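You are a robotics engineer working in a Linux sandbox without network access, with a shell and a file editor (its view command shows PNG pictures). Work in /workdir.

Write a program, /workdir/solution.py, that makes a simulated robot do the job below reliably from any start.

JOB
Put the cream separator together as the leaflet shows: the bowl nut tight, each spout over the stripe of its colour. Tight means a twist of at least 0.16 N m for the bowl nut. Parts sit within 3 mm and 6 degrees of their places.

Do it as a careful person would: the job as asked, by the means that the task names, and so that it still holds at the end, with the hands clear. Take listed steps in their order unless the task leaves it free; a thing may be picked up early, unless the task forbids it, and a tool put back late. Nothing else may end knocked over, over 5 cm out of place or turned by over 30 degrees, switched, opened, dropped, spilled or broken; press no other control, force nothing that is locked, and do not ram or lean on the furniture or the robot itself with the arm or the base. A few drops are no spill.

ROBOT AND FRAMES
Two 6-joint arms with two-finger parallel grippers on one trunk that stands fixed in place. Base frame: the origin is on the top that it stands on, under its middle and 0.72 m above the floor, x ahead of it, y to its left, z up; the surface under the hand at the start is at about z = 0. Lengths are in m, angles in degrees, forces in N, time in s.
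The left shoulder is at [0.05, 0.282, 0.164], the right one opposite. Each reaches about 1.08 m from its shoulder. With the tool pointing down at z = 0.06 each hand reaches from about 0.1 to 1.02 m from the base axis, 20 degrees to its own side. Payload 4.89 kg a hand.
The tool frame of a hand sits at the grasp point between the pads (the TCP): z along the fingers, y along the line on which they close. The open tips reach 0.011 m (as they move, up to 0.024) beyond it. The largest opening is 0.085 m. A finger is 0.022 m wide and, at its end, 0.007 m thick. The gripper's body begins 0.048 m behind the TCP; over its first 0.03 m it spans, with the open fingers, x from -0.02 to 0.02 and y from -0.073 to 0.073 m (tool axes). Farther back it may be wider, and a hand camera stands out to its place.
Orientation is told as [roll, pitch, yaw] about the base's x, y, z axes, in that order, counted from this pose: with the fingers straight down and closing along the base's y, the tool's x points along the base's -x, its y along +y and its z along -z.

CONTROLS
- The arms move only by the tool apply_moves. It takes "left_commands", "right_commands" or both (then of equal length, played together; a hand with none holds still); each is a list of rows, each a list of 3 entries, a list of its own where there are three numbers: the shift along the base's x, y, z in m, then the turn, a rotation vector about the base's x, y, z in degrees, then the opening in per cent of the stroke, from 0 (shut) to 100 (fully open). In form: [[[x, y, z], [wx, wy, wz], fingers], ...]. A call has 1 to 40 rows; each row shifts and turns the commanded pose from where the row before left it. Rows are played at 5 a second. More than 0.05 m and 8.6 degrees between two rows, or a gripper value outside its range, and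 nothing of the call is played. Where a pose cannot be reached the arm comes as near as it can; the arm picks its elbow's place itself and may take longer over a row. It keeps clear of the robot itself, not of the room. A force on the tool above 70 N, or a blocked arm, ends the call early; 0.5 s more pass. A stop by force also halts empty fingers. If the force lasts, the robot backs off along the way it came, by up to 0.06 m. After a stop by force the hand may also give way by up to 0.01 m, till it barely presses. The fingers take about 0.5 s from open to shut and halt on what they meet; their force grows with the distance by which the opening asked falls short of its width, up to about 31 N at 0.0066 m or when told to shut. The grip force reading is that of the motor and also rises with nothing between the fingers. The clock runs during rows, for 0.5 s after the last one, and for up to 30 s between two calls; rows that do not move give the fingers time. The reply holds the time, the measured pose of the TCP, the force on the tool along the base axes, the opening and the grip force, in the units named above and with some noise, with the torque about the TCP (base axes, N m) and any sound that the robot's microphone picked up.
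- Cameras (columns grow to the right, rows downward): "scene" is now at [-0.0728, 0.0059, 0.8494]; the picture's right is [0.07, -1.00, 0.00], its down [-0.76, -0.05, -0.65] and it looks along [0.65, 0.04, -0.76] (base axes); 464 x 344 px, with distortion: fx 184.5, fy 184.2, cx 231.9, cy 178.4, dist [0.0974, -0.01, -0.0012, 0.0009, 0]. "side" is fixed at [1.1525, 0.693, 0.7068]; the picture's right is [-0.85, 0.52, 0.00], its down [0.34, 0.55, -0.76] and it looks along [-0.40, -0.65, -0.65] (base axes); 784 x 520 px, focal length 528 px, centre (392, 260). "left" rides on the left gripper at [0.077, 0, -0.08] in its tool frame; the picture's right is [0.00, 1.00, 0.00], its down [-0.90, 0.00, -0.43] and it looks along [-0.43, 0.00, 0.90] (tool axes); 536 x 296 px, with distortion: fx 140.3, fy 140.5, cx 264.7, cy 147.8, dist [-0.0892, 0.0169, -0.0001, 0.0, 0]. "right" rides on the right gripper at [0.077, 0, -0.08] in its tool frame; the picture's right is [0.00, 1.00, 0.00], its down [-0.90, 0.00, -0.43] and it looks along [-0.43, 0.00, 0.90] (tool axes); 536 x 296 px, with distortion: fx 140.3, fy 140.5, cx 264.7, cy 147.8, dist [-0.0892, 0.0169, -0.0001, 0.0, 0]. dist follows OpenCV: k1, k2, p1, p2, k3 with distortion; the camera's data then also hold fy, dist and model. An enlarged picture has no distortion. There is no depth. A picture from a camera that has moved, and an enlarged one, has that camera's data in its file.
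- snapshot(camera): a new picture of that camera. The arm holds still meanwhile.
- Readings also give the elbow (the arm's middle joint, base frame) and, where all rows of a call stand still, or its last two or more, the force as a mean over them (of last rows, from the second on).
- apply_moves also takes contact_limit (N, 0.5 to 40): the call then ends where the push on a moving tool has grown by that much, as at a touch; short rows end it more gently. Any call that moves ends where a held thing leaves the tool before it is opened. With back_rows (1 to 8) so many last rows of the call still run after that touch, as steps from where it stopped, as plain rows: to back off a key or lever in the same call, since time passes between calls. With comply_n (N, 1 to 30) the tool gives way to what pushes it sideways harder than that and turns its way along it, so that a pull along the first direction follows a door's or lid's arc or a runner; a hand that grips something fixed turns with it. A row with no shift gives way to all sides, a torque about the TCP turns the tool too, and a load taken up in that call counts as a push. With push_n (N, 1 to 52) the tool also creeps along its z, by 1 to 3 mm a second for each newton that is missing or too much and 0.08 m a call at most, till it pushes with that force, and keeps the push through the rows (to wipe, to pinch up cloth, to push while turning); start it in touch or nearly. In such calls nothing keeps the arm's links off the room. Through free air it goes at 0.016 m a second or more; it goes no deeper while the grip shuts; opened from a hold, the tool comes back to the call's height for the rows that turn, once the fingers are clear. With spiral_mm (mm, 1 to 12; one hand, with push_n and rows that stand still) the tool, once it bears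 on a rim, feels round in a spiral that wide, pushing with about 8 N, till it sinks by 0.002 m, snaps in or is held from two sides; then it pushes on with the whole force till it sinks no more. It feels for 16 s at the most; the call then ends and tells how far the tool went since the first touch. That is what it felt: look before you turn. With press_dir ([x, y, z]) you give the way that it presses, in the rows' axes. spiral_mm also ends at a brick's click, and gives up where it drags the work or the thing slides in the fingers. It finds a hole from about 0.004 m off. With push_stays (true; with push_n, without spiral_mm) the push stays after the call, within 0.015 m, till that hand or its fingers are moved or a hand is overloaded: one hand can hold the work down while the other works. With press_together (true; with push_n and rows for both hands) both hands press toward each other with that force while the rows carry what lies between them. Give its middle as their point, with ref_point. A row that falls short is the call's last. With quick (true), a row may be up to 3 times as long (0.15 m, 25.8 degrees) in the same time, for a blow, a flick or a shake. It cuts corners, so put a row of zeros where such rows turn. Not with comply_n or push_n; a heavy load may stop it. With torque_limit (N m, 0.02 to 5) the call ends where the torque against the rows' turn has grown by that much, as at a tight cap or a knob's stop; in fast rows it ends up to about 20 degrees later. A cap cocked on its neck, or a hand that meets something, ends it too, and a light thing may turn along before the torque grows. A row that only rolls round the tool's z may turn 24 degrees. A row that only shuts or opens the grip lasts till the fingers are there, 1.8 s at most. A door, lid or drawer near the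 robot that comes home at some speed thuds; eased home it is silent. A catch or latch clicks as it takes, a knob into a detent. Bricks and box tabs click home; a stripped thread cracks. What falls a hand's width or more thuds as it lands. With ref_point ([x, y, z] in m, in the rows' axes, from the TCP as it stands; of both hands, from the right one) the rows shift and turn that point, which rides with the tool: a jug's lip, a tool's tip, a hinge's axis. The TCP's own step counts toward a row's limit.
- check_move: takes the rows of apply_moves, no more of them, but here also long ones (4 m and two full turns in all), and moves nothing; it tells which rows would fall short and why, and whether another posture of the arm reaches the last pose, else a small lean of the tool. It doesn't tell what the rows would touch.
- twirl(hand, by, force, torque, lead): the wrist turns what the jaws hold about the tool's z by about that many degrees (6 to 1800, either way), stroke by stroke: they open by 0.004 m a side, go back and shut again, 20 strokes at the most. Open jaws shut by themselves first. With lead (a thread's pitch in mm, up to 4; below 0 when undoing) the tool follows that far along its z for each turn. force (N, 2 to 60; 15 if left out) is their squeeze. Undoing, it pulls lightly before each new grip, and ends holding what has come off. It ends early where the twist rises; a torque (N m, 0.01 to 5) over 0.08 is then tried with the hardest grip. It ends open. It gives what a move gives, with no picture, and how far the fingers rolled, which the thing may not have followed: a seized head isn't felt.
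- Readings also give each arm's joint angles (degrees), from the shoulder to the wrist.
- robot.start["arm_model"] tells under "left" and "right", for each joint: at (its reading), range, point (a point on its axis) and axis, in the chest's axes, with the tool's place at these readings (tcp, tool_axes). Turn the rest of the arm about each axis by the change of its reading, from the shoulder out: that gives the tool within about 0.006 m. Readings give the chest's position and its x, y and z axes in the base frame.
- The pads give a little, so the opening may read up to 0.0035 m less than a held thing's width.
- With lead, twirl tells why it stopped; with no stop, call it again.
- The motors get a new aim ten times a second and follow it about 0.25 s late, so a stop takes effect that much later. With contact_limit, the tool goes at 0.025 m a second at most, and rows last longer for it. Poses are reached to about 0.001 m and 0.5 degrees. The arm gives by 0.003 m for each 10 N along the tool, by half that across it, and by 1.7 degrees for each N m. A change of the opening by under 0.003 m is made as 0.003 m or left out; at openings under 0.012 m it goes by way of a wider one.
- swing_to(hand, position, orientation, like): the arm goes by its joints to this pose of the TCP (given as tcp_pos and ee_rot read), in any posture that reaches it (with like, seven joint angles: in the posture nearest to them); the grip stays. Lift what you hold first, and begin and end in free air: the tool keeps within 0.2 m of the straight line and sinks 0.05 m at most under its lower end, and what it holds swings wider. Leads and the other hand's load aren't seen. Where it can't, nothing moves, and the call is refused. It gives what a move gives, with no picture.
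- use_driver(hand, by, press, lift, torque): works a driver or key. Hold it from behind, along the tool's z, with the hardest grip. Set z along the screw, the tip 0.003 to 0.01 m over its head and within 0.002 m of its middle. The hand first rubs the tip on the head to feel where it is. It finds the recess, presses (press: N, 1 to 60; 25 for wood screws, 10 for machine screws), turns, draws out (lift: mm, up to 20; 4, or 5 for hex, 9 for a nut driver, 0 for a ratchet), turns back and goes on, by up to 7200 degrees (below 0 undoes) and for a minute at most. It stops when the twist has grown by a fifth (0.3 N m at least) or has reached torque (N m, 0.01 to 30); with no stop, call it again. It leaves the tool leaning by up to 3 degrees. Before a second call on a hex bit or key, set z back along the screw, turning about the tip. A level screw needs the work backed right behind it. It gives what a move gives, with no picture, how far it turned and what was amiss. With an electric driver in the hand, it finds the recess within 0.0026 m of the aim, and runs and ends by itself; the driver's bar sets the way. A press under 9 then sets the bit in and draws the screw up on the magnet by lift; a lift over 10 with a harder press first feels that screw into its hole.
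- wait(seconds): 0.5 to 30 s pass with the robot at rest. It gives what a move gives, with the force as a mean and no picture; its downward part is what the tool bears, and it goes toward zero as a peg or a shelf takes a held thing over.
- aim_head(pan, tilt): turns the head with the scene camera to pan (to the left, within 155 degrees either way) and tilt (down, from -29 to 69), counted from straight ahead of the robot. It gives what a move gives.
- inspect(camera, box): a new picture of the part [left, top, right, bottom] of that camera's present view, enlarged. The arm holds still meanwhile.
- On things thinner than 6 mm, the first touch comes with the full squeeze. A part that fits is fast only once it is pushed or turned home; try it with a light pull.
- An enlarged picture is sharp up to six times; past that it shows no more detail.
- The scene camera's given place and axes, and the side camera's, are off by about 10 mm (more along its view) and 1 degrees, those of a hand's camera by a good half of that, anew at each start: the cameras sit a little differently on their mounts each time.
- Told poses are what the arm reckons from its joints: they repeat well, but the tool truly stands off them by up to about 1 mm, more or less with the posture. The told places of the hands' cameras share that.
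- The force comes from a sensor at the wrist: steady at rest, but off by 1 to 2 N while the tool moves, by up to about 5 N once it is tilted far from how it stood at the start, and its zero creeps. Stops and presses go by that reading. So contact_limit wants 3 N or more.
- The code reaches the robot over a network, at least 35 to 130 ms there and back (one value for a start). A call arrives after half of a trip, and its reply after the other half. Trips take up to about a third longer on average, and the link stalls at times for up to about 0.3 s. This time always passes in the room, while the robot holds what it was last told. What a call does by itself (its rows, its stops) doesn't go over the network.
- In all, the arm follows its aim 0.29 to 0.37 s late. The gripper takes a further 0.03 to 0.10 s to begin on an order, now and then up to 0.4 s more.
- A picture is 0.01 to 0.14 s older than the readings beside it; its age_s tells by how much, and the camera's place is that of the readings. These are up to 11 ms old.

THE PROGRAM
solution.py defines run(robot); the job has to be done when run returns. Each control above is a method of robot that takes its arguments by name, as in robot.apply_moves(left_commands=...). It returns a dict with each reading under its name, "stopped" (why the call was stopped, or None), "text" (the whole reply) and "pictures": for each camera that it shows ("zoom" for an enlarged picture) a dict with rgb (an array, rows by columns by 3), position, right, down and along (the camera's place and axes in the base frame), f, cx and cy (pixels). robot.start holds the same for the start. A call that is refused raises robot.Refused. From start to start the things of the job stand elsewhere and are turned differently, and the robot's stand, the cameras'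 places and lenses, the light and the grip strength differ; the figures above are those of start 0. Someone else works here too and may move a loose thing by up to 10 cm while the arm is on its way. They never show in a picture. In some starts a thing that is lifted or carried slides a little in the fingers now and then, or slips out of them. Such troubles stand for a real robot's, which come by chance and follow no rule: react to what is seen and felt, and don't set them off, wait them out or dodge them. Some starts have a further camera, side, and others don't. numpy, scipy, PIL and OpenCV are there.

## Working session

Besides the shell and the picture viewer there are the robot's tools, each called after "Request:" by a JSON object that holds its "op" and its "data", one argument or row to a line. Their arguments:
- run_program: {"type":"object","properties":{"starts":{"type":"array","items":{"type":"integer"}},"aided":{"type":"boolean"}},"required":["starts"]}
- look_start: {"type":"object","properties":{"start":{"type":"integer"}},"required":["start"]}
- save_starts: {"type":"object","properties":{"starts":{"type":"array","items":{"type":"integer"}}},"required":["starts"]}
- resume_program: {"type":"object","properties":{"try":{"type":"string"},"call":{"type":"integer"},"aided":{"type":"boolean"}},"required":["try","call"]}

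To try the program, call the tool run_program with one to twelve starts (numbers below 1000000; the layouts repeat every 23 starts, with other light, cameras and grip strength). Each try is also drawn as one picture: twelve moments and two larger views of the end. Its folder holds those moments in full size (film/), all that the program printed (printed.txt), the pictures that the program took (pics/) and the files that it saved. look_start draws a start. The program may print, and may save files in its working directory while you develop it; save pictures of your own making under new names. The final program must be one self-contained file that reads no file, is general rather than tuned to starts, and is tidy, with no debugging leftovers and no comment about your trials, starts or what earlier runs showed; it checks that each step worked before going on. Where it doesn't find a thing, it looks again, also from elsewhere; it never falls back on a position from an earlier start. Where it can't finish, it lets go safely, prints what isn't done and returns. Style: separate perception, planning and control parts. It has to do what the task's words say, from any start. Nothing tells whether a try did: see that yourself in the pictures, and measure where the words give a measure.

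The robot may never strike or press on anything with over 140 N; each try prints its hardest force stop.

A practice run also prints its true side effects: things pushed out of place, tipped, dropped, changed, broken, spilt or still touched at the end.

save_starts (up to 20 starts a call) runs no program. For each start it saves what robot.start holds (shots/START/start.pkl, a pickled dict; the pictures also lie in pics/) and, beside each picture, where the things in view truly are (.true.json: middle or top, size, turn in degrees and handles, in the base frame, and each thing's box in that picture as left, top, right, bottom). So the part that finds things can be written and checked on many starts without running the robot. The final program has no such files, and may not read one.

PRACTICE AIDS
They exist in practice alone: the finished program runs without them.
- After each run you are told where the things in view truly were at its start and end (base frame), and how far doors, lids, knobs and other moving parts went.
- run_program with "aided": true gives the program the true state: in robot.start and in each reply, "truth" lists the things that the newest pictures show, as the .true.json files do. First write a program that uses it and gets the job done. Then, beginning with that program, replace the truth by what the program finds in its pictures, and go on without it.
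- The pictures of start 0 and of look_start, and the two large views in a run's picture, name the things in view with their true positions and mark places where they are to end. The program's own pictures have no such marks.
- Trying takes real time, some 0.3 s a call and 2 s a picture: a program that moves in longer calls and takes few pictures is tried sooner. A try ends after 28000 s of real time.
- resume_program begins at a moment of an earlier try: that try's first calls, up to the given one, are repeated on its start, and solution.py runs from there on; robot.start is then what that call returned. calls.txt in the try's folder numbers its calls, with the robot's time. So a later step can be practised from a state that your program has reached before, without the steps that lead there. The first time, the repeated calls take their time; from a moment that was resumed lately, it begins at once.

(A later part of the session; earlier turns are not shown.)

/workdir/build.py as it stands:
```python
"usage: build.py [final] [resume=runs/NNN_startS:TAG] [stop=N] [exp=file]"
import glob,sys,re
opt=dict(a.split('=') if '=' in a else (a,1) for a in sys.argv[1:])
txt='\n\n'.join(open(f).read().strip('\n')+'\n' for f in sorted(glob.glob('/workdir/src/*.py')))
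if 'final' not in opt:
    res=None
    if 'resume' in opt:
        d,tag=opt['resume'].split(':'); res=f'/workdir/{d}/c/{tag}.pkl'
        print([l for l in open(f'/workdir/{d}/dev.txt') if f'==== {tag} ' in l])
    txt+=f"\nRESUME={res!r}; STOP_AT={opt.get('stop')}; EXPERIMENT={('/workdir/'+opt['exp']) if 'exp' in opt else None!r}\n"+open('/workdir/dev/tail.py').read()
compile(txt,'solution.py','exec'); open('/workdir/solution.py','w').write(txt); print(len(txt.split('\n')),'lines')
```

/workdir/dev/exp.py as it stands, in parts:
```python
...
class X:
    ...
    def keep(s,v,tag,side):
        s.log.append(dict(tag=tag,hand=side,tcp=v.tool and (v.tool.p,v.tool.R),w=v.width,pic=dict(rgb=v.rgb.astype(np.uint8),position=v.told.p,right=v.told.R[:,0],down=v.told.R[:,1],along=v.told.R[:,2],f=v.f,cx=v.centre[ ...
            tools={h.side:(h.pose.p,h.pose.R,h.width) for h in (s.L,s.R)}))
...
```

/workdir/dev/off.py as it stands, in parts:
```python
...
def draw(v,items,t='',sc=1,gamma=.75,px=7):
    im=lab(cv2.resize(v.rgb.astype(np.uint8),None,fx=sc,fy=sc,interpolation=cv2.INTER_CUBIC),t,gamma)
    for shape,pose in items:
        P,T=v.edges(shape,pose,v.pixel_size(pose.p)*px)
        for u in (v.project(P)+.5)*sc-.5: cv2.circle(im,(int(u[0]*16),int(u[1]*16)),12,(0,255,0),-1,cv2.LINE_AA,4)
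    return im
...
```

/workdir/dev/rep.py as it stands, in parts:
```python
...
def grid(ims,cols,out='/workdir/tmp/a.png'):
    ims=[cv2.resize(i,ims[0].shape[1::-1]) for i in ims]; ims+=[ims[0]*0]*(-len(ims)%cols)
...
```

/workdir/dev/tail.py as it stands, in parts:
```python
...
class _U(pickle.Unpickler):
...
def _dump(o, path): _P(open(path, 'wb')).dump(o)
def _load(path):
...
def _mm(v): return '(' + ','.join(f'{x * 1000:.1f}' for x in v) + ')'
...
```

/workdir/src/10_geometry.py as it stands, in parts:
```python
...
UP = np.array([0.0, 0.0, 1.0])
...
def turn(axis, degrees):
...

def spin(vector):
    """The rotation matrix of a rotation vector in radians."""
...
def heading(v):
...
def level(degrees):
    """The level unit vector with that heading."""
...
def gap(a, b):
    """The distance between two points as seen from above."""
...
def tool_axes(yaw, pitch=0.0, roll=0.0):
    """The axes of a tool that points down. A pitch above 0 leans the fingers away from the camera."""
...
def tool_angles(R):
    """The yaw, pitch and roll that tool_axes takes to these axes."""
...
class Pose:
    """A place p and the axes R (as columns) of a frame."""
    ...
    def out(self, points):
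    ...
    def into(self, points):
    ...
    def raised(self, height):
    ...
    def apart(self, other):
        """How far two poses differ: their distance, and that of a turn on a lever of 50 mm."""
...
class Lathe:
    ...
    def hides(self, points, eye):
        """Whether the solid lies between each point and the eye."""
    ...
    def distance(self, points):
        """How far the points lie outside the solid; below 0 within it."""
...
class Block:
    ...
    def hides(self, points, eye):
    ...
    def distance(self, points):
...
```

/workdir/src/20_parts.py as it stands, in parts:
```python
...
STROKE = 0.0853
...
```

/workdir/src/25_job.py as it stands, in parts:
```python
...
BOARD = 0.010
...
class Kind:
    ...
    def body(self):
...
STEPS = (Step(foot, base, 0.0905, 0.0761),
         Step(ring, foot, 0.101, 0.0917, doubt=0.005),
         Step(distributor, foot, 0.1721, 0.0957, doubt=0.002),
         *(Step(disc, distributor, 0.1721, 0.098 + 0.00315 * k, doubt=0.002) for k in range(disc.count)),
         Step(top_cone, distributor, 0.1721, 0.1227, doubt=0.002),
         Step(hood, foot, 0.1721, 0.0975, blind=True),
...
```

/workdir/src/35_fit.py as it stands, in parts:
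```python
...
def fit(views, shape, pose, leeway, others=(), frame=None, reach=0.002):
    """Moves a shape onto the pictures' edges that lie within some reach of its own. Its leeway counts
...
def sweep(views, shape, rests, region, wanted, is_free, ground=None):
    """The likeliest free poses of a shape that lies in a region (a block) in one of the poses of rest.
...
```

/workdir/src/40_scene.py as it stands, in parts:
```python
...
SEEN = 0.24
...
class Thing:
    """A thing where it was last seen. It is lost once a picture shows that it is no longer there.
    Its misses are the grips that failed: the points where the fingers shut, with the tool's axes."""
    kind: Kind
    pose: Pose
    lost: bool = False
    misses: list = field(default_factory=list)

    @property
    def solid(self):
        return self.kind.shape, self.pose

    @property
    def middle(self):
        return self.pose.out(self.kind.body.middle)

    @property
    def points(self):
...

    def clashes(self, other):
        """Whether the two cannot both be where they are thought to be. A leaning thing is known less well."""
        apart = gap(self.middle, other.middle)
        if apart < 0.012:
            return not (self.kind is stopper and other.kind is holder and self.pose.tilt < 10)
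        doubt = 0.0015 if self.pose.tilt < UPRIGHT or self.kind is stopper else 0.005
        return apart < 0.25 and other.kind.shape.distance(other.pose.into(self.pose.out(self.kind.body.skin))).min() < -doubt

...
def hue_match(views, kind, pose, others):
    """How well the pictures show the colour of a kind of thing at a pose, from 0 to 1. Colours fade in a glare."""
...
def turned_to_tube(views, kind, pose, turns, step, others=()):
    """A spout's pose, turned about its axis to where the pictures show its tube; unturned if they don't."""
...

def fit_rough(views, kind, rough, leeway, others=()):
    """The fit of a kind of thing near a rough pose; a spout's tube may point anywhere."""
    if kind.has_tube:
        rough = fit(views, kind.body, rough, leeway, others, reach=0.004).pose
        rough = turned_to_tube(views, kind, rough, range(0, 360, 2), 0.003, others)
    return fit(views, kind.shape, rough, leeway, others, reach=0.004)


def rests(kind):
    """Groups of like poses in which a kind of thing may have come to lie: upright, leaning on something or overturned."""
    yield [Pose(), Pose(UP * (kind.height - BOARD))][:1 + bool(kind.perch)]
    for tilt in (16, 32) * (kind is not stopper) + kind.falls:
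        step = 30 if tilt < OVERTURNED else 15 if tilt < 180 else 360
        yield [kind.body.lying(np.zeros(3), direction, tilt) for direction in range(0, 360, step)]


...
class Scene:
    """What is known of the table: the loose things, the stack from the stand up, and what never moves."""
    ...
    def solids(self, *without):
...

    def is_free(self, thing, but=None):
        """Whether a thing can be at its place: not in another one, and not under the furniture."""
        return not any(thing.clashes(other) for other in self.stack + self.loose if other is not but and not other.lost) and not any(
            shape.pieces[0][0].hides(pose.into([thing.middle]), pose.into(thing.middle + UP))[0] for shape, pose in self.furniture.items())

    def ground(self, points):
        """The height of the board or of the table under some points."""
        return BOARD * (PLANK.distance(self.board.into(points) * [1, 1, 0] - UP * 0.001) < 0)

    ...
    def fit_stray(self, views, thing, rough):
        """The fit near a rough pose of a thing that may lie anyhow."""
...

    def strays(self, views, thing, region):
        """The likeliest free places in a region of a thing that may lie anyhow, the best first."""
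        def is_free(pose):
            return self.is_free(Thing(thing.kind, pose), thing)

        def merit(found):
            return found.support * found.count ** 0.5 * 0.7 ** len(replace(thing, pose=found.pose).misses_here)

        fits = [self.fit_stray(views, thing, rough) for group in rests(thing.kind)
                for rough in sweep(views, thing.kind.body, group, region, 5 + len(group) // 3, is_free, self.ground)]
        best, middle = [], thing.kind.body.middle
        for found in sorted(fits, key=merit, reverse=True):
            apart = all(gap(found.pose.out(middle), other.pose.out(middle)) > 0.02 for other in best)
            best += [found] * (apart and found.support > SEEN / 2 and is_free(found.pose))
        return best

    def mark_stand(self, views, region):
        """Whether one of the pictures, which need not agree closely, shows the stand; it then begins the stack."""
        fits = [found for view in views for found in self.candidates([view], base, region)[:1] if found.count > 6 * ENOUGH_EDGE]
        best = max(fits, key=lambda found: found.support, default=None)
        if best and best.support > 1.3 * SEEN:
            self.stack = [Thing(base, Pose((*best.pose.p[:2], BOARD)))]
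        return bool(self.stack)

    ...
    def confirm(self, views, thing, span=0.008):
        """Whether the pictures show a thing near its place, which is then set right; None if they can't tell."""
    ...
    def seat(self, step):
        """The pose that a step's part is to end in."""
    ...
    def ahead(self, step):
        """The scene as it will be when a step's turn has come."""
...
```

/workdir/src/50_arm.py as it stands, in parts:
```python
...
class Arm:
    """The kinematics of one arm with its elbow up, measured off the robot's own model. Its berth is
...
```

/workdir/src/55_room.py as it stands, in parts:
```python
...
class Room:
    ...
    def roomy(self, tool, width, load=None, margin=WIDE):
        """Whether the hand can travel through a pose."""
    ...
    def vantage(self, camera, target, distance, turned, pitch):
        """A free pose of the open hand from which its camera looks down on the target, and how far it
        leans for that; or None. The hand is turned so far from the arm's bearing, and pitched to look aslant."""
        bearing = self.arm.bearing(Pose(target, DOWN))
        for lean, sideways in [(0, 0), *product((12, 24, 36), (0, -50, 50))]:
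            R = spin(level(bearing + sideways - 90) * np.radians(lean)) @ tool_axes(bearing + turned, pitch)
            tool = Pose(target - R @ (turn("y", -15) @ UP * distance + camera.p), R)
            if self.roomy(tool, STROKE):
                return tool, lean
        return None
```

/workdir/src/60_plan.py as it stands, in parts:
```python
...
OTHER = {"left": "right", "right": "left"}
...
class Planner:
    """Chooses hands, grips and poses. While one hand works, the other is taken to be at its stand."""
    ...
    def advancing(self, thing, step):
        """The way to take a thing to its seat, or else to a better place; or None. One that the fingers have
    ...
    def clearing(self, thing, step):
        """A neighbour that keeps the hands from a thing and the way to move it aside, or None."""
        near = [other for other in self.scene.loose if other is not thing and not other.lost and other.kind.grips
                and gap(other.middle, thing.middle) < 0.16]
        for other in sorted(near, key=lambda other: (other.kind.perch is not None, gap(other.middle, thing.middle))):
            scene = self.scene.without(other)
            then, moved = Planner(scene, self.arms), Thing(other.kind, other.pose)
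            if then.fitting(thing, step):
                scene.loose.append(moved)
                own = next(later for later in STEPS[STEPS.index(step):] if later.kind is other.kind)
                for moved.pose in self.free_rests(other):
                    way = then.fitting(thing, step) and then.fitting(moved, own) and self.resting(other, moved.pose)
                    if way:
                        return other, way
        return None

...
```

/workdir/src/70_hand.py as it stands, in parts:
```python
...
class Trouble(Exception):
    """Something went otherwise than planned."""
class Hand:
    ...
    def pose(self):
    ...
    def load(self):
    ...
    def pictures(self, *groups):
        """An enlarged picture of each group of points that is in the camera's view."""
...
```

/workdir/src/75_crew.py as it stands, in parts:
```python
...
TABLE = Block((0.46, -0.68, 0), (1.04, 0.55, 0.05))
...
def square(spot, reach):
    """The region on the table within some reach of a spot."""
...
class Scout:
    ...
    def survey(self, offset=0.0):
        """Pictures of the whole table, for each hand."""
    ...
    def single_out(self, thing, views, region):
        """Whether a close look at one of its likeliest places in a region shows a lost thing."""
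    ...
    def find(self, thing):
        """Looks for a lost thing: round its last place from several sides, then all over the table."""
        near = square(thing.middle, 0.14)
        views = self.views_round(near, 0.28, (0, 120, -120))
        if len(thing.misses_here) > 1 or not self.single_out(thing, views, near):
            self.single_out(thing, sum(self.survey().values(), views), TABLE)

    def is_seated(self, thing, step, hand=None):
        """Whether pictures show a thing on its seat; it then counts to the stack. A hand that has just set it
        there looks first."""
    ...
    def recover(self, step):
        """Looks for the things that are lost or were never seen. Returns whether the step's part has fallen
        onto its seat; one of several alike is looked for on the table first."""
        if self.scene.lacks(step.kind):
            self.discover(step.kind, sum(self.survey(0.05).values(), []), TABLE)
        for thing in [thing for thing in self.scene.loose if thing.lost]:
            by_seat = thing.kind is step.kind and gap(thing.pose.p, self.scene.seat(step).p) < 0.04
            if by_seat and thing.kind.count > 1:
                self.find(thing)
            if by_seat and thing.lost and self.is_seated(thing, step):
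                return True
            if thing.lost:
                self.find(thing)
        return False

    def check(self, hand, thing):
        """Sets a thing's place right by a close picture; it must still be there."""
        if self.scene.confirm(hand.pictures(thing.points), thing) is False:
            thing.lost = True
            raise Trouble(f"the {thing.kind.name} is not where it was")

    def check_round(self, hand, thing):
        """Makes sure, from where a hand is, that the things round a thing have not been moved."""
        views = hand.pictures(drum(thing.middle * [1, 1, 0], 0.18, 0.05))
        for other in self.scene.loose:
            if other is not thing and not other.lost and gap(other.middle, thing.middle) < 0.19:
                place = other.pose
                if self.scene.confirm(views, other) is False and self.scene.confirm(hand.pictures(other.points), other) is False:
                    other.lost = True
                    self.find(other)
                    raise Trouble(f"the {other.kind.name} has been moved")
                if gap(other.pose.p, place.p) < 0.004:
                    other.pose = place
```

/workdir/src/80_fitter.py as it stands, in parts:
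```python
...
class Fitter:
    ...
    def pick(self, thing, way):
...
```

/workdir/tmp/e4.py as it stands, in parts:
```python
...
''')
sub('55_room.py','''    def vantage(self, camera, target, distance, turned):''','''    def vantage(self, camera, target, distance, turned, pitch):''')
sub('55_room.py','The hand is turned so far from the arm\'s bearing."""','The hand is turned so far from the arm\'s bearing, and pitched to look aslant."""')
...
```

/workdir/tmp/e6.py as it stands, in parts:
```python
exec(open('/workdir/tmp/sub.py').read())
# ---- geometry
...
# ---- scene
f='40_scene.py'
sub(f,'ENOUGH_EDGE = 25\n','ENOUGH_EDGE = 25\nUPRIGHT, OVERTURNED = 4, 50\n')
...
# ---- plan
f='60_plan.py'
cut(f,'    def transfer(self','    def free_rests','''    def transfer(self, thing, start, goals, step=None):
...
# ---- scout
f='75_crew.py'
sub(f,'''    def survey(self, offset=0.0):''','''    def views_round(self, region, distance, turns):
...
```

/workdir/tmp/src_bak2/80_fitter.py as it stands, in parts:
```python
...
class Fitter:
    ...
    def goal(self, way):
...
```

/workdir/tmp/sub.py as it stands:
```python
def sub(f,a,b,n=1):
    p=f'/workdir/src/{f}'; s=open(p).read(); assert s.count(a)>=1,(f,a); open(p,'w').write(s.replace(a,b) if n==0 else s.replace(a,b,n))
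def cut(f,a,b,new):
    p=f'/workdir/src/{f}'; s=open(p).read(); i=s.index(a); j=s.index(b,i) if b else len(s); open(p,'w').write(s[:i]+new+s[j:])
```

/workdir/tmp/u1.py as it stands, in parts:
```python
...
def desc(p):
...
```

```bash
cd /workdir; python3 - <<'EOF'
exec(open('/workdir/tmp/sub.py').read())
sub('40_scene.py','def rests(kind):','def rest_groups(kind):')
sub('40_scene.py','for group in rests(thing.kind)','for group in rest_groups(thing.kind)')
EOF
cat tmp/u1.py; cat > tmp/d4.py <<'EOF'
exec(open('/workdir/tmp/u1.py').read())
for r in ('48','49','50','55','59','63')[int(sys.argv[1])::2]:
  seen=[]; pl0=pickle.load(open(f'runs/025_start{r}/c/start.pkl','rb')); arms={h:Arm(pl0['arm_model'][h],A(pl0['chest position'])) for h in OTHER}; keep=[]
  for n in range(14):
    f=f'runs/025_start{r}/c/drop{n}.pkl'
    if not glob.glob(f): break
    d=_load(f); t=d['truth']; th=d['thing']; kind=th.kind
    sc=Scene(); vars(sc).update(d['scene']); views=d['views']; t0=time.process_time()
    for o in sc.loose:
        for k,p in seen:
            if o is not th and k is o.kind and gap(p.out(k.shape.middle),o.pose.out(k.shape.middle))<.006: o.pose=p
    fs=sc.strays(views,th,square(th.middle,.14))
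    txt=' ; '.join(f's{b.support:.2f} n{b.count} t{b.pose.tilt:.0f}' for b in fs[:3])
    if not fs: print(r,n,kind.name,'NONE'); continue
    b=fs[0]; seen.append((kind,b.pose)); th.pose=b.pose
    keep.append((n,b.pose))
    print(r,n,f'{kind.name[:9]:9s}',txt,t and f"| true {t['tilt']} d{_mm(np.array(t['centre'])-b.pose.out(kind.shape.middle))}",f'{time.process_time()-t0:.0f}s',flush=True)
    _dump((vars(sc),th),f'tmp/dr_{r}_{n}.pkl')
EOF
(OMP_NUM_THREADS=1 python3 tmp/d4.py 0 > tmp/o0.txt 2>&1 &  OMP_NUM_THREADS=1 python3 tmp/d4.py 1 > tmp/o1.txt 2>&1; wait); cat tmp/o0.txt tmp/o1.txt
```

```text
exec(open('/workdir/dev/rep.py').read())
def views_of(run):
    sc,pl,ck=CK(run,0); out=[]
    for n in range(3,19):
        pic,tool,w=pickle.load(open(f'{rdir(run)}/v/{n}.pkl','rb'))
        if abs(tool_angles(tool.R)[0])<3 and tool.p[2]>.29:
            side='left' if tool.p[1]>0 else 'right'; v=View(pic,ck['hands'][side][0],tool,w); v.n=n; out.append(v)
    return sc,pl,out
R20=[f'020_start{s}' for s in (24,26,27,28,30,31,33,34,36,37,40,41)]
def upgrade(sc,vs):
    sc.furniture={k:v for k,v in sc.furniture.items() if k in (LEAFLET_ROOM,DASHER_BLADES)}; sc.mark_board(vs)
def desc(p):
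    if not p: return 'NONE'
    a,b=tool_angles(p.pick.tool.R),tool_angles(p.place.tool.R); return f'{p.side[0]} y{a[0]:.0f}>{b[0]:.0f} p{a[1]:.0f}'+(f'>{b[1]:.0f}' if abs(a[1]-b[1])>2 else '')+f' c{p.pick.cost:.1f},{p.place.cost:.1f}'
def truth0(r):
    return pickle.load(open(f'{rdir(r)}/c/start.pkl','rb')).get('truth')
Traceback (most recent call last):
  File "/workdir/tmp/d4.py", line 12, in <module>
    fs=sc.strays(views,th,square(th.middle,.14))
  File "/workdir/src/40_scene.py", line 263, in strays
    best += [found] * (apart and found.support > SEEN / 2 and is_free(found.pose))
            ~~~~~~~~^~~~~~~~~~~~~~~~~~~~~~~~~~~~~~~~~~~~~~~~~~~~~~~~~~~~~~~~~~~~~~
TypeError: can't multiply sequence by non-int of type 'numpy.bool'
Traceback (most recent call last):
  File "/workdir/tmp/d4.py", line 12, in <module>
    fs=sc.strays(views,th,square(th.middle,.14))
  File "/workdir/src/40_scene.py", line 263, in strays
    best += [found] * (apart and found.support > SEEN / 2 and is_free(found.pose))
            ~~~~~~~~^~~~~~~~~~~~~~~~~~~~~~~~~~~~~~~~~~~~~~~~~~~~~~~~~~~~~~~~~~~~~~
TypeError: can't multiply sequence by non-int of type 'numpy.bool'
```

```bash
cd /workdir; python3 - <<'EOF'
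exec(open('/workdir/tmp/sub.py').read())
sub('40_scene.py','''            best += [found] * (apart and found.support > SEEN / 2 and is_free(found.pose))
''','''            if apart and found.support > SEEN / 2 and is_free(found.pose):
                best.append(found)
''')
EOF
(OMP_NUM_THREADS=1 python3 tmp/d4.py 0 > tmp/o0.txt 2>&1 &  OMP_NUM_THREADS=1 python3 tmp/d4.py 1 > tmp/o1.txt 2>&1; wait); cat tmp/o0.txt tmp/o1.txt
```

```text
48 0 green top s0.67 n375 t36 | true 34 d(-0.0,-0.9,1.3) 15s
48 1 cone disc s0.70 n338 t35 ; s0.28 n278 t34 ; s0.35 n102 t27 | true 35 d(-0.6,-0.8,0.1) 8s
48 2 cone disc s0.75 n322 t16 ; s0.21 n308 t24 ; s0.33 n110 t37 | true 13 d(-0.8,-1.2,-0.3) 7s
48 3 cone disc s0.73 n216 t175 ; s0.28 n230 t166 ; s0.23 n288 t38 | true 175 d(-0.3,-0.9,-0.7) 7s
48 4 bowl foot s0.58 n651 t0 ; s0.24 n469 t113 ; s0.19 n656 t16 | true 0 d(-0.3,-0.5,0.0) 9s
48 5 cone disc s0.63 n307 t39 ; s0.40 n208 t161 ; s0.32 n308 t43 | true 40 d(0.1,-1.5,-0.0) 7s
48 6 float     s0.73 n334 t0 ; s0.14 n342 t12 ; s0.13 n339 t8 None 5s
48 7 float cha s0.62 n631 t0 ; s0.20 n619 t0 ; s0.12 n586 t0 None 5s
48 8 yellow sp s0.53 n776 t0 ; s0.14 n787 t9 None 32s
48 9 blue spou s0.54 n915 t0 ; s0.25 n980 t32 | true 0 d(0.2,-1.0,-0.2) 30s
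48 10 milk tank s0.23 n1171 t32 ; s0.20 n1334 t15 ; s0.18 n849 t32 | true 0 d(9.2,-24.6,-15.6) 10s
50 0 green top s0.56 n371 t0 | true 0 d(1.0,-0.3,0.1) 18s
50 1 cone disc s0.72 n337 t33 ; s0.22 n248 t8 ; s0.24 n199 t25 | true 31 d(0.2,-0.0,0.0) 9s
50 2 cone disc s0.66 n346 t32 ; s0.40 n227 t39 ; s0.25 n313 t36 | true 33 d(0.8,-0.1,-0.4) 9s
50 3 cone disc s0.68 n335 t35 ; s0.40 n117 t23 ; s0.20 n226 t35 | true 32 d(0.9,0.7,1.1) 9s
50 4 bowl foot s0.47 n626 t0 ; s0.29 n498 t34 ; s0.32 n192 t113 | true 0 d(1.7,0.3,-1.6) 13s
50 5 bowl nut  s0.71 n148 t0 ; s0.39 n107 t95 ; s0.28 n70 t100 None 14s
50 6 bowl hood s0.20 n421 t91 ; s0.19 n454 t36 ; s0.19 n443 t98 | true 12 d(-28.1,-0.4,31.7) 20s
50 7 rubber ri s0.72 n386 t0 | true 0 d(0.8,-0.5,1.7) 7s
50 8 cone disc s0.71 n330 t33 ; s0.31 n280 t42 ; s0.34 n178 t35 | true 33 d(0.6,0.7,-0.5) 10s
50 9 float     s0.65 n306 t0 ; s0.36 n84 t24 ; s0.28 n133 t31 None 7s
50 10 float cha s0.81 n652 t0 ; s0.16 n674 t16 ; s0.18 n296 t0 None 7s
50 11 yellow sp s0.81 n776 t0 ; s0.13 n777 t0 None 36s
50 12 blue spou s0.79 n967 t0 ; s0.14 n685 t0 | true 0 d(-0.4,-0.8,0.4) 39s
50 13 milk tank s0.83 n1220 t0 ; s0.25 n385 t17 | true 0 d(-0.5,-0.7,0.4) 11s
59 0 green top s0.55 n319 t119 | true 119 d(1.5,-0.1,-0.8) 20s
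59 1 cone disc s0.84 n311 t0 ; s0.29 n296 t40 ; s0.31 n255 t41 | true 0 d(1.1,-0.0,-0.5) 10s
59 2 cone disc s0.74 n331 t35 ; s0.24 n272 t39 ; s0.17 n130 t10 | true 34 d(1.1,-0.1,0.2) 9s
59 3 distribut s0.65 n244 t107 ; s0.25 n238 t39 ; s0.21 n279 t103 | true 106 d(1.3,0.5,0.7) 11s
59 4 cone disc s0.81 n333 t36 ; s0.36 n334 t39 ; s0.26 n196 t45 | true 35 d(1.1,-0.2,0.9) 9s
59 5 bowl foot s0.63 n621 t0 ; s0.26 n665 t33 ; s0.23 n482 t35 | true 0 d(1.1,-0.6,0.0) 12s
59 6 rubber ri s0.84 n399 t0 | true 0 d(0.8,-0.4,1.2) 7s
59 7 cone disc s0.80 n343 t36 ; s0.38 n207 t38 ; s0.30 n89 t22 | true 35 d(0.9,0.4,-0.1) 10s
59 8 float     s0.70 n326 t0 ; s0.20 n178 t14 ; s0.15 n169 t33 None 7s
59 9 float cha s0.79 n589 t0 ; s0.40 n170 t27 ; s0.18 n614 t0 None 7s
59 10 yellow sp s0.85 n766 t0 None 40s
49 0 green top s0.50 n320 t118 ; s0.13 n341 t0 | true 121 d(-1.0,-0.7,-0.5) 15s
49 1 cone disc s0.59 n307 t0 ; s0.25 n281 t36 ; s0.23 n96 t5 | true 0 d(-0.3,-0.9,0.5) 8s
49 2 cone disc s0.76 n300 t0 ; s0.24 n245 t36 ; s0.21 n297 t18 | true 0 d(-0.9,-0.1,-0.6) 7s
49 3 distribut s0.53 n349 t0 ; s0.16 n290 t103 ; s0.14 n300 t103 | true 0 d(-0.5,-1.2,-1.1) 10s
49 4 cone disc s0.78 n310 t0 ; s0.16 n343 t36 ; s0.15 n303 t0 | true 0 d(-0.3,-0.9,-0.2) 8s
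49 5 bowl nut  s0.64 n115 t91 ; s0.26 n99 t87 ; s0.27 n69 t90 None 11s
49 6 bowl hood s0.59 n558 t0 ; s0.29 n522 t89 ; s0.24 n531 t90 | true 0 d(-1.2,-0.4,-0.2) 14s
49 7 rubber ri s0.79 n381 t0 | true 0 d(-1.2,-0.2,0.9) 5s
49 8 cone disc s0.80 n340 t28 ; s0.23 n328 t34 ; s0.18 n267 t26 | true 27 d(-0.1,-0.6,-0.9) 7s
49 9 float     s0.71 n317 t0 ; s0.39 n133 t34 ; s0.30 n151 t32 None 5s
49 10 float cha s0.82 n659 t0 ; s0.20 n610 t0 ; s0.16 n416 t0 None 5s
49 11 yellow sp s0.85 n775 t0 ; s0.15 n789 t20 None 29s
49 12 blue spout NONE
49 13 milk tank s0.81 n956 t0 ; s0.21 n754 t15 ; s0.20 n772 t15 | true 0 d(0.3,-0.1,0.8) 6s
55 0 green top s0.75 n386 t12 ; s0.16 n296 t120 | true 12 d(-0.5,0.1,0.4) 20s
55 1 cone disc s0.75 n297 t21 ; s0.26 n277 t40 ; s0.26 n234 t34 | true 19 d(-0.9,0.2,-0.7) 10s
55 2 cone disc s0.78 n329 t32 ; s0.22 n255 t37 ; s0.20 n317 t35 | true 32 d(0.3,-0.8,-0.0) 10s
55 3 distribut s0.58 n365 t0 ; s0.17 n274 t110 ; s0.15 n275 t110 | true 0 d(-0.3,-0.6,-0.5) 13s
55 4 cone disc s0.73 n328 t34 ; s0.33 n216 t36 ; s0.27 n310 t30 | true 33 d(-0.5,0.1,-0.0) 9s
55 5 bowl foot s0.59 n651 t0 ; s0.22 n593 t19 ; s0.21 n489 t112 | true 0 d(-0.3,-0.3,-0.8) 13s
55 6 bowl nut  s0.67 n150 t0 ; s0.18 n147 t101 None 15s
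55 7 bowl hood s0.63 n529 t0 ; s0.24 n444 t116 ; s0.23 n450 t91 | true 0 d(-0.2,-0.7,-0.3) 18s
55 8 rubber ri s0.82 n403 t0 | true 0 d(0.2,-0.9,1.3) 7s
55 9 cone disc s0.76 n315 t35 ; s0.40 n134 t42 ; s0.21 n266 t33 | true 33 d(0.4,0.1,0.2) 10s
55 10 float     s0.72 n331 t0 ; s0.32 n99 t21 None 7s
55 11 float cha s0.71 n654 t0 ; s0.23 n384 t34 ; s0.16 n793 t0 None 7s
55 12 blue spou s0.74 n880 t0 ; s0.14 n751 t20 | true 0 d(-0.2,-0.5,0.6) 39s
55 13 milk tank s0.26 n1420 t14 ; s0.16 n1260 t17 ; s0.20 n670 t32 | true 2 d(0.1,-0.5,-8.5) 11s
63 0 green top s0.76 n387 t15 | true 14 d(-0.3,1.6,-0.3) 18s
63 1 cone disc s0.83 n220 t180 ; s0.19 n313 t39 ; s0.15 n267 t22 | true 180 d(-0.3,2.2,-1.9) 9s
63 2 cone disc s0.76 n331 t17 ; s0.25 n268 t35 ; s0.19 n290 t35 | true 15 d(-0.6,1.8,0.1) 10s
63 3 distribut s0.32 n356 t16 ; s0.16 n271 t106 ; s0.16 n244 t106 | true 0 d(-5.0,-3.8,1.4) 13s
63 4 cone disc s0.76 n327 t32 ; s0.28 n232 t17 ; s0.30 n159 t18 | true 31 d(-0.5,1.8,0.0) 10s
63 5 bowl foot s0.62 n672 t0 ; s0.37 n682 t32 ; s0.25 n480 t17 | true 0 d(-0.4,2.2,-1.1) 10s
63 6 bowl hood s0.62 n520 t0 ; s0.35 n492 t88 ; s0.27 n473 t93 | true 0 d(-0.5,1.7,-0.2) 17s
63 7 cone disc s0.76 n307 t29 ; s0.65 n290 t27 ; s0.30 n116 t7 | true 27 d(-0.5,1.2,-0.3) 10s
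63 8 float     s0.72 n321 t0 ; s0.26 n329 t33 ; s0.27 n300 t34 None 7s
63 9 float cha s0.71 n581 t8 ; s0.29 n317 t32 ; s0.22 n243 t20 None 7s
63 10 yellow sp s0.69 n757 t0 None 38s
63 11 blue spou s0.72 n995 t0 ; s0.14 n1019 t16 | true 0 d(-0.7,1.5,0.2) 38s
63 12 milk tank s0.79 n1215 t0 ; s0.12 n942 t18 | true 0 d(-0.0,-0.0,-0.1) 11s
```

```bash
cd /workdir; cat > tmp/e7.py <<'EOF'
exec(open('/workdir/tmp/sub.py').read())
f='40_scene.py'
cut(f,'    def clashes(','    @property\n    def misses_here','''    def shares_place(self, other):
        """Whether the two stand round one axis, though neither belongs in the other."""
        return gap(self.middle, other.middle) < 0.012 and not (self.kind is stopper and other.kind is holder and self.pose.tilt < 10)

    def overlaps(self, other):
        points = other.pose.into(self.pose.out(self.kind.body.skin))
        return 0.012 < gap(self.middle, other.middle) < 0.25 and other.kind.shape.distance(points).min() < -0.0015

''')
cut(f,'    def is_free(','    def ground(','''    def others(self, but):
        return [thing for thing in self.stack + self.loose if thing is not but and not thing.lost]

    def is_open(self, thing, but=None):
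        """Whether a thing's place is not that of another one, and not under the furniture."""
        return not any(thing.shares_place(other) for other in self.others(but)) and not any(
            shape.pieces[0][0].hides(pose.into([thing.middle]), pose.into(thing.middle + UP))[0] for shape, pose in self.furniture.items())

    def is_free(self, thing, but=None):
        """Whether a thing can be at its place with all the others where they were last seen."""
        return self.is_open(thing, but) and not any(thing.overlaps(other) for other in self.others(but))

''')
cut(f,'    def strays(','    def mark_stand','''    def strays(self, views, thing, region):
        """The likeliest places in a region of a thing that may lie anyhow, the best first. It may have pushed others aside."""
        def is_open(pose):
            return self.is_open(Thing(thing.kind, pose), thing)

        def merit(found):
            there = replace(thing, pose=found.pose)
            return found.support * found.count ** 0.5 * 0.7 ** (len(there.misses_here) + (not self.is_free(there, thing)))

        fits = [self.fit_stray(views, thing, rough) for group in rest_groups(thing.kind)
                for rough in sweep(views, thing.kind.body, group, region, 5 + len(group) // 3, is_open, self.ground)]
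        best, middle = [], thing.kind.body.middle
        for found in sorted((found for found in fits if found.support > SEEN / 2), key=merit, reverse=True):
            if is_open(found.pose) and all(gap(found.pose.out(middle), other.pose.out(middle)) > 0.02 for other in best):
                best.append(found)
        return best

''')
cut(f,'def fit_rough(','def rest_groups','''def fit_rough(views, kind, rough, leeway, others=()):
    """The fit of a kind of thing near a rough pose; a spout's tube may point anywhere."""
    found = fit(views, kind.body, rough, leeway, others, reach=0.004)
    if not kind.has_tube or found.support < 0.8 * SEEN:
        return found
    turned = turned_to_tube(views, kind, found.pose, range(0, 360, 2), 0.003, others)
    return fit(views, kind.shape, turned, leeway, others, reach=0.004)


''')
f='75_crew.py'
sub(f,'''            self.single_out(thing, sum(self.survey().values(), views), TABLE)
''','''            self.single_out(thing, sum(self.survey().values(), views), TABLE)
        for other in self.scene.neighbours(thing, 0.12):
            other.lost = self.scene.confirm(views, other) is False
''')
cut(f,'''        for other in self.scene.loose:
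            if other is not thing and not other.lost and gap''',None,'''        for other in self.scene.neighbours(thing, 0.19):
            place = other.pose
            if self.scene.confirm(views, other) is False and self.scene.confirm(hand.pictures(other.points), other) is False:
                other.lost = True
                raise Trouble(f"the {other.kind.name} has been moved")
            if other.pose.apart(place) < 0.004:
                other.pose = place
''')
cut(f,'        for thing in [thing for thing in self.scene.loose if thing.lost]:','    def check(self','''        sought = []
        while thing := next((thing for thing in self.scene.loose if thing.lost and thing not in sought), None):
            sought.append(thing)
            by_seat = thing.kind is step.kind and gap(thing.pose.p, self.scene.seat(step).p) < 0.04
            if by_seat and thing.kind.count > 1:
                self.find(thing)
            if by_seat and thing.lost and self.is_seated(thing, step):
                return True
            if thing.lost:
                self.find(thing)
        return False

''')
sub('40_scene.py','''    def is_open(self''','''    def neighbours(self, thing, reach):
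        return [other for other in self.others(thing) if other in self.loose and gap(other.middle, thing.middle) < reach]

    def is_open(self''')
cut('60_plan.py','        near = [other for other in self.scene.loose','        for other in sorted(near','''        near = [other for other in self.scene.neighbours(thing, 0.16) if other.kind.grips]
''')
EOF
python3 tmp/e7.py; python3 build.py; (OMP_NUM_THREADS=1 python3 tmp/d4.py 0 > tmp/o0.txt 2>&1 &  OMP_NUM_THREADS=1 python3 tmp/d4.py 1 > tmp/o1.txt 2>&1; wait); cat tmp/o0.txt tmp/o1.txt | grep -E "tank|blue|distri|Error|yellow"; python3 dev/stat.py '024_*' | head -50
```

```text
2360 lines
48 8 yellow sp s0.53 n776 t0 ; s0.13 n662 t8 None 28s
48 9 blue spou s0.54 n915 t0 ; s0.25 n980 t32 ; s0.12 n740 t20 | true 0 d(0.2,-1.0,-0.2) 31s
48 10 milk tank s0.60 n1288 t0 ; s0.23 n1171 t32 ; s0.17 n571 t33 | true 0 d(0.7,-0.2,1.0) 10s
50 11 yellow sp s0.81 n776 t0 None 25s
50 12 blue spou s0.79 n967 t0 ; s0.14 n685 t0 | true 0 d(-0.4,-0.8,0.4) 31s
50 13 milk tank s0.83 n1220 t0 ; s0.25 n385 t17 | true 0 d(-0.5,-0.7,0.4) 9s
59 3 distribut s0.65 n244 t107 ; s0.25 n120 t119 ; s0.20 n165 t112 | true 106 d(1.3,0.5,0.7) 10s
59 10 yellow sp s0.85 n766 t0 None 17s
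49 3 distribut s0.53 n349 t0 ; s0.16 n290 t103 ; s0.14 n300 t103 | true 0 d(-0.5,-1.2,-1.1) 14s
49 11 yellow sp s0.85 n775 t0 None 25s
49 12 blue spout NONE
49 13 milk tank s0.81 n956 t0 ; s0.21 n754 t15 ; s0.20 n772 t15 | true 0 d(0.3,-0.1,0.8) 6s
55 3 distribut s0.58 n365 t0 ; s0.17 n274 t110 ; s0.15 n275 t110 | true 0 d(-0.3,-0.6,-0.5) 11s
55 12 blue spou s0.74 n880 t0 ; s0.14 n751 t20 ; s0.15 n899 t0 | true 0 d(-0.2,-0.5,0.6) 29s
55 13 milk tank s0.66 n1371 t0 ; s0.23 n793 t16 ; s0.16 n1260 t17 | true 2 d(-1.1,0.5,0.6) 10s
63 3 distribut s0.56 n335 t0 ; s0.16 n271 t106 ; s0.16 n244 t106 | true 0 d(-0.9,2.0,-1.2) 12s
63 10 yellow sp s0.69 n757 t0 None 19s
63 11 blue spou s0.72 n995 t0 ; s0.21 n1054 t30 | true 0 d(-0.7,1.5,0.2) 30s
63 12 milk tank s0.79 n1215 t0 ; s0.12 n942 t18 | true 0 d(-0.0,-0.0,-0.1) 10s
bowl foot     stops {1: 12} stack z0.4 r0.2/0.6 _seat z-0.3 r0.4/0.8 heldT z0.3 r0.8/2.0 seatT z0.2 r1.1/1.7 
rubber ring   stops {0: 5, 1: 6, 2: 1} stack z-0.2 r0.4/1.6 _seat z0.1 r0.7/1.3 heldT z0.6 r0.8/2.2 seatT z0.9 r1.1/2.4 
distributor   stops {1: 12} stack z-0.6 r0.6/1.5 _seat z0.2 r0.4/1.0 heldT z0.9 r1.0/1.8 seatT z0.1 r1.2/1.6 
cone disc     stops {0: 94, 1: 2} stack z-0.3 r0.3/1.5 _seat z-0.6 r0.5/1.8 heldT z1.0 r0.9/2.0 seatT z0.6 r0.9/3.1 
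green top con stops {1: 11, 2: 1} stack z-0.3 r0.5/1.0 _seat z-0.3 r0.5/0.9 heldT z0.8 r1.0/1.8 seatT z1.1 r1.1/1.4 
bowl hood     stops {1: 10, 2: 1, 8: 1} stack z-0.6 r0.2/1.2 _seat z-0.5 r0.7/1.9 heldT z0.5 r1.0/1.6 seatT z0.2 r1.0/1.4 
bowl nut      stops {1: 11, 2: 1} stack z-0.7 r0.6/2.6 _seat z-1.9 r0.8/1.4 
tightening th stops {0: 12} 
blue spout    stops {1: 6, 2: 5, 3: 1} stack z-1.1 r0.6/1.6 _seat z-1.0 r0.5/1.3 heldT z0.5 r0.9/2.6 seatT z0.9 r1.0/1.9 
yellow spout  stops {0: 3, 1: 9} stack z-0.9 r0.4/1.6 _seat z-1.0 r0.8/1.4 
float chamber stops {1: 10, 5: 1} stack z-0.3 r0.6/1.7 _seat z-1.0 r0.5/0.9 
float         stops {0: 1, 1: 10} stack z-1.2 r0.6/1.9 _seat z-0.9 r0.3/0.9 
milk tank     stops {1: 10, 2: 1} stack z-1.0 r0.4/1.7 _seat z-1.0 r0.6/2.6 heldT z1.0 r1.0/14.1 seatT z0.8 r1.1/1.7 
stopper       stops {1: 11} stack z-0.6 r1.3/3.8 _seat z-0.8 r0.8/4.4 heldT z0.7 r0.9/1.7 seatT z1.2 r1.2/3.2 
```

```bash
cd /workdir; cat > tmp/d5.py <<'EOF'
exec(open('/workdir/tmp/u1.py').read())
d=_load('runs/025_start49/c/drop12.pkl'); sc=Scene(); vars(sc).update(d['scene']); th=d['thing']; views=d['views']
print(len(views), th.pose.p, sc.stack[0].pose.p)
for group in rest_groups(th.kind):
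    for rough in sweep(views, th.kind.body, group, square(th.middle,.14), 5, lambda p: True, sc.ground):
        f=sc.fit_stray(views,th,rough); print(np.round(rough.p,3), round(f.support,2), f.count, round(f.pose.tilt), sc.is_open(Thing(th.kind,f.pose),th), hue_match(views,th.kind,f.pose,sc.solids(th)))
    break
grid([draw(v,[]) for v in views],3)
EOF
python3 tmp/d5.py
```

```text
0 [0.7162 0.0486 0.1618] [ 0.7216 -0.0601  0.01  ]Traceback (most recent call last):
  File "/workdir/tmp/d5.py", line 8, in <module>
    grid([draw(v,[]) for v in views],3)
    ~~~~^^^^^^^^^^^^^^^^^^^^^^^^^^^^^^^
  File "<string>", line 11, in grid
IndexError: list index out of range
```

View /workdir/tmp/a.png

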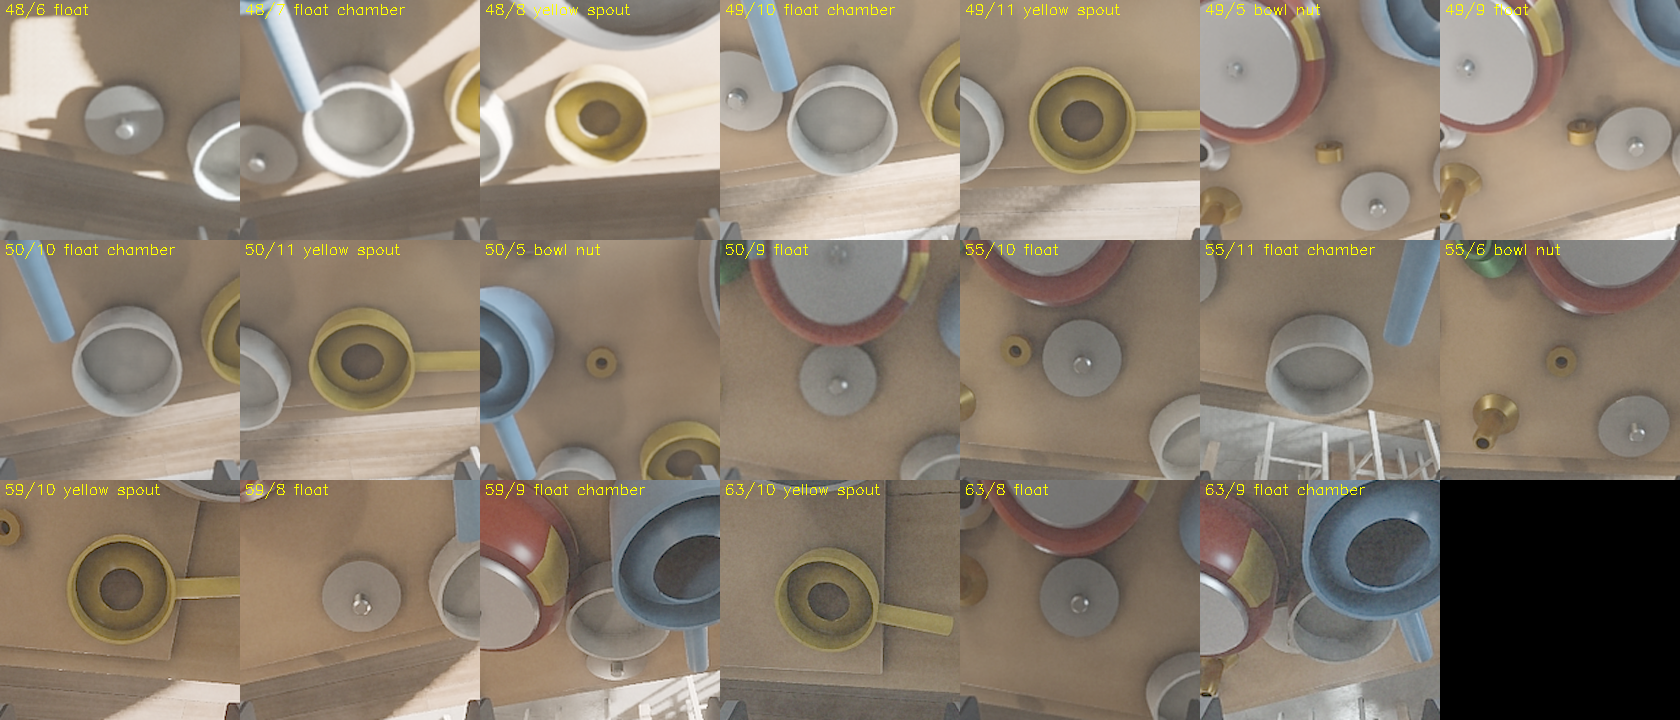

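```bash
cd /workdir; cat > tmp/e8.py <<'EOF'
exec(open('/workdir/tmp/sub.py').read())
sub('75_crew.py','''        near = square(thing.middle, 0.14)
''','''        near = square(thing.middle, 0.14)
        if gap(thing.middle, self.scene.stack[0].middle) > 0.06:
            thing.pose = thing.pose.raised(BOARD - thing.points[:, 2].min())
''')
cut('55_room.py','        for lean, sideways in [(0, 0)',None,'''        for further, (lean, sideways) in product((0, 0.08), [(0, 0), *product((12, 24, 36), (0, -50, 50))]):
            R = spin(level(bearing + sideways - 90) * np.radians(lean)) @ tool_axes(bearing + turned, pitch)
            tool = Pose(target - R @ (turn("y", -15) @ UP * (distance + further) + camera.p), R)
            if self.roomy(tool, STROKE):
                return tool, lean + 500 * further
        return None
''')
sub('55_room.py','''from which its camera looks down on the target, and how far it
        leans for that; or None. The hand''','''from which its camera looks down on the target, and a cost for how far it
        has to lean or keep off; or None. The hand''')
EOF
python3 tmp/e8.py; python3 build.py; cat > tmp/d6.py <<'EOF'
exec(open('/workdir/tmp/u1.py').read())
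fs=sorted(glob.glob('tmp/dr_*.pkl'))
for f in fs[int(sys.argv[1])::2]:
    r=f.split('_')[1]; st=pickle.load(open(f'runs/025_start{r}/c/start.pkl','rb')); arms={h:Arm(st['arm_model'][h],A(st['chest position'])) for h in OTHER}
    v,th=_U(open(f,'rb')).load(); sc=Scene(); vars(sc).update(v)
    if th.pose.tilt<4 and not (th.kind in (disc,top_cone) and th.pose.p[2]<.015): continue
    if len(sys.argv)>2 and th.pose.tilt<50: continue
    step=[s for s in STEPS if s.kind is th.kind][-1 if th.pose.tilt>50 else 0]
    sc.loose.remove(th); then=sc.ahead(step); then.loose=[o for o in then.loose if not (o.kind is not th.kind and any(o.kind is s.kind for s in STEPS[:STEPS.index(step)]))]+[th]
    t0=time.time(); pl=Planner(then,arms); w=pl.advancing(th,step); 
    c=None if w else pl.clearing(th,step)
    print(f[7:-4],th.kind.name,f't{th.pose.tilt:.0f} dir{heading(th.pose.axis):.0f}',np.round(th.pose.p,2),desc(w),w and (bool(w.step),f'lean {w.goal.tilt:.0f} drop {w.place.drop:.3f} roll{tool_angles(w.pick.tool.R)[2]:.0f}'),c and ('CLEAR',c[0].kind.name),f'{time.time()-t0:.0f}s',flush=True)
EOF
(OMP_NUM_THREADS=1 timeout 550 python3 tmp/d6.py 0 > tmp/o0.txt 2>&1 &  OMP_NUM_THREADS=1 timeout 550 python3 tmp/d6.py 1 > tmp/o1.txt 2>&1; wait); cat tmp/o0.txt tmp/o1.txt
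```

```text
2362 lines
48_0 green top cone t36 dir23 [ 0.75 -0.3   0.02] r y30>30 p-26>10 c0.0,0.0 (True, 'lean 0 drop 0.000 roll4') None 0s
48_3 cone disc t175 dir164 [ 0.98 -0.27  0.02] NONE None None 20s
48_5 cone disc t39 dir-33 [ 0.84 -0.4   0.03] r y-42>-45 p12>50 c0.1,0.2 (True, 'lean 0 drop 0.008 roll-8') None 2s
49_1 cone disc t0 dir-73 [ 0.78 -0.16  0.01] NONE None None 44s
49_8 cone disc t28 dir-59 [ 0.85 -0.29  0.02] r y-75>-60 p-27>-0 c1.2,1.0 (True, 'lean 0 drop 0.016 roll-8') None 9s
50_0 green top cone t0 dir91 [ 0.74 -0.22  0.01] r y75>75 p-0 c0.0,0.0 (True, 'lean 0 drop 0.000 roll-0') None 1s
50_2 cone disc t32 dir-151 [ 0.83 -0.31  0.03] r y30>30 p32>-0 c0.1,1.0 (True, 'lean 0 drop 0.016 roll-1') None 4s
50_6 bowl hood t93 dir146 [ 0.72 -0.11  0.05] NONE None None 23s
50_8 cone disc t33 dir159 [ 0.75 -0.39  0.03] r y-15>-15 p23>-10 c0.0,0.9 (True, 'lean 0 drop 0.016 roll-4') None 5s
55_0 green top cone t12 dir-76 [ 0.78 -0.3   0.02] r y-45>-45 p-11>-0 c0.0,0.0 (True, 'lean 0 drop 0.000 roll6') None 1s
55_2 cone disc t32 dir80 [ 0.97 -0.58  0.03] r y60>54 p20>50 c0.0,0.2 (True, 'lean 0 drop 0.008 roll-14') None 4s
55_4 cone disc t34 dir44 [ 0.81 -0.49  0.03] r y45>45 p-34>-0 c0.0,1.0 (True, 'lean 0 drop 0.016 roll0') None 3s
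59_0 green top cone t119 dir92 [ 0.7  -0.2   0.04] r y94>24 p-44>20 c0.1,0.0 (False, 'lean 56 drop 0.000 roll-14') None 3s
59_3 distributor t107 dir156 [ 0.87 -0.19  0.03] NONE None None 20s
59_7 cone disc t36 dir-5 [ 0.84 -0.3   0.03] r y-0>0 p-16>20 c0.0,1.0 (True, 'lean 0 drop 0.012 roll3') None 3s
63_1 cone disc t180 dir-55 [ 0.87 -0.32  0.03] NONE None None 23s
63_2 cone disc t17 dir38 [ 0.79 -0.25  0.02] NONE None None 34s
63_4 cone disc t32 dir144 [ 0.74 -0.44  0.02] r y-30>-30 p22>-10 c0.0,0.9 (True, 'lean 0 drop 0.016 roll-3') None 4s
48_1 cone disc t35 dir46 [ 0.84 -0.39  0.03] r y32>30 p-4>30 c0.0,0.6 (True, 'lean 0 drop 0.010 roll-9') None 7s
48_2 cone disc t16 dir153 [ 0.79 -0.2   0.02] r y-30>-30 p-4>-20 c0.0,1.0 (True, 'lean 0 drop 0.012 roll1') None 4s
49_0 green top cone t118 dir122 [ 0.75 -0.22  0.04] r y122>-30 p-28>34 c0.0,0.0 (False, 'lean 56 drop 0.000 roll0') None 4s
49_5 bowl nut t91 dir-16 [ 0.82 -0.03  0.02] NONE None None 7s
50_1 cone disc t33 dir-164 [ 0.91 -0.4   0.03] r y41>60 p-0>-30 c0.7,0.6 (True, 'lean 0 drop 0.010 roll-15') None 9s
50_3 cone disc t35 dir106 [ 0.83 -0.39  0.02] r y-75>-60 p35>-0 c0.2,1.0 (True, 'lean 0 drop 0.016 roll1') None 6s
55_1 cone disc t21 dir170 [ 0.84 -0.39  0.02] r y-0>0 p11>-10 c0.0,0.9 (True, 'lean 0 drop 0.016 roll-4') None 3s
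55_9 cone disc t35 dir64 [ 0.97 -0.5   0.03] r y49>45 p9>42 c0.1,0.2 (True, 'lean 0 drop 0.008 roll-11') None 1s
59_2 cone disc t35 dir-28 [ 0.75 -0.39  0.03] r y-30>-30 p-35>-0 c0.0,1.0 (True, 'lean 0 drop 0.016 roll-1') None 4s
59_4 cone disc t36 dir44 [ 0.77 -0.19  0.03] r y31>30 p-25>10 c0.0,0.9 (True, 'lean 0 drop 0.016 roll-9') None 3s
63_0 green top cone t15 dir172 [ 0.74 -0.29  0.02] r y-30>-30 p13>-0 c0.0,0.0 (True, 'lean 0 drop 0.000 roll5') None 1s
63_7 cone disc t29 dir-44 [ 0.79 -0.29  0.02] NONE None ('CLEAR', 'green top cone') 89s
63_9 float chamber t8 dir108 [ 0.81 -0.07  0.02] r y-75>-90 p-12>-20 c0.0,0.0 (True, 'lean 0 drop 0.000 roll0') None 3s
```

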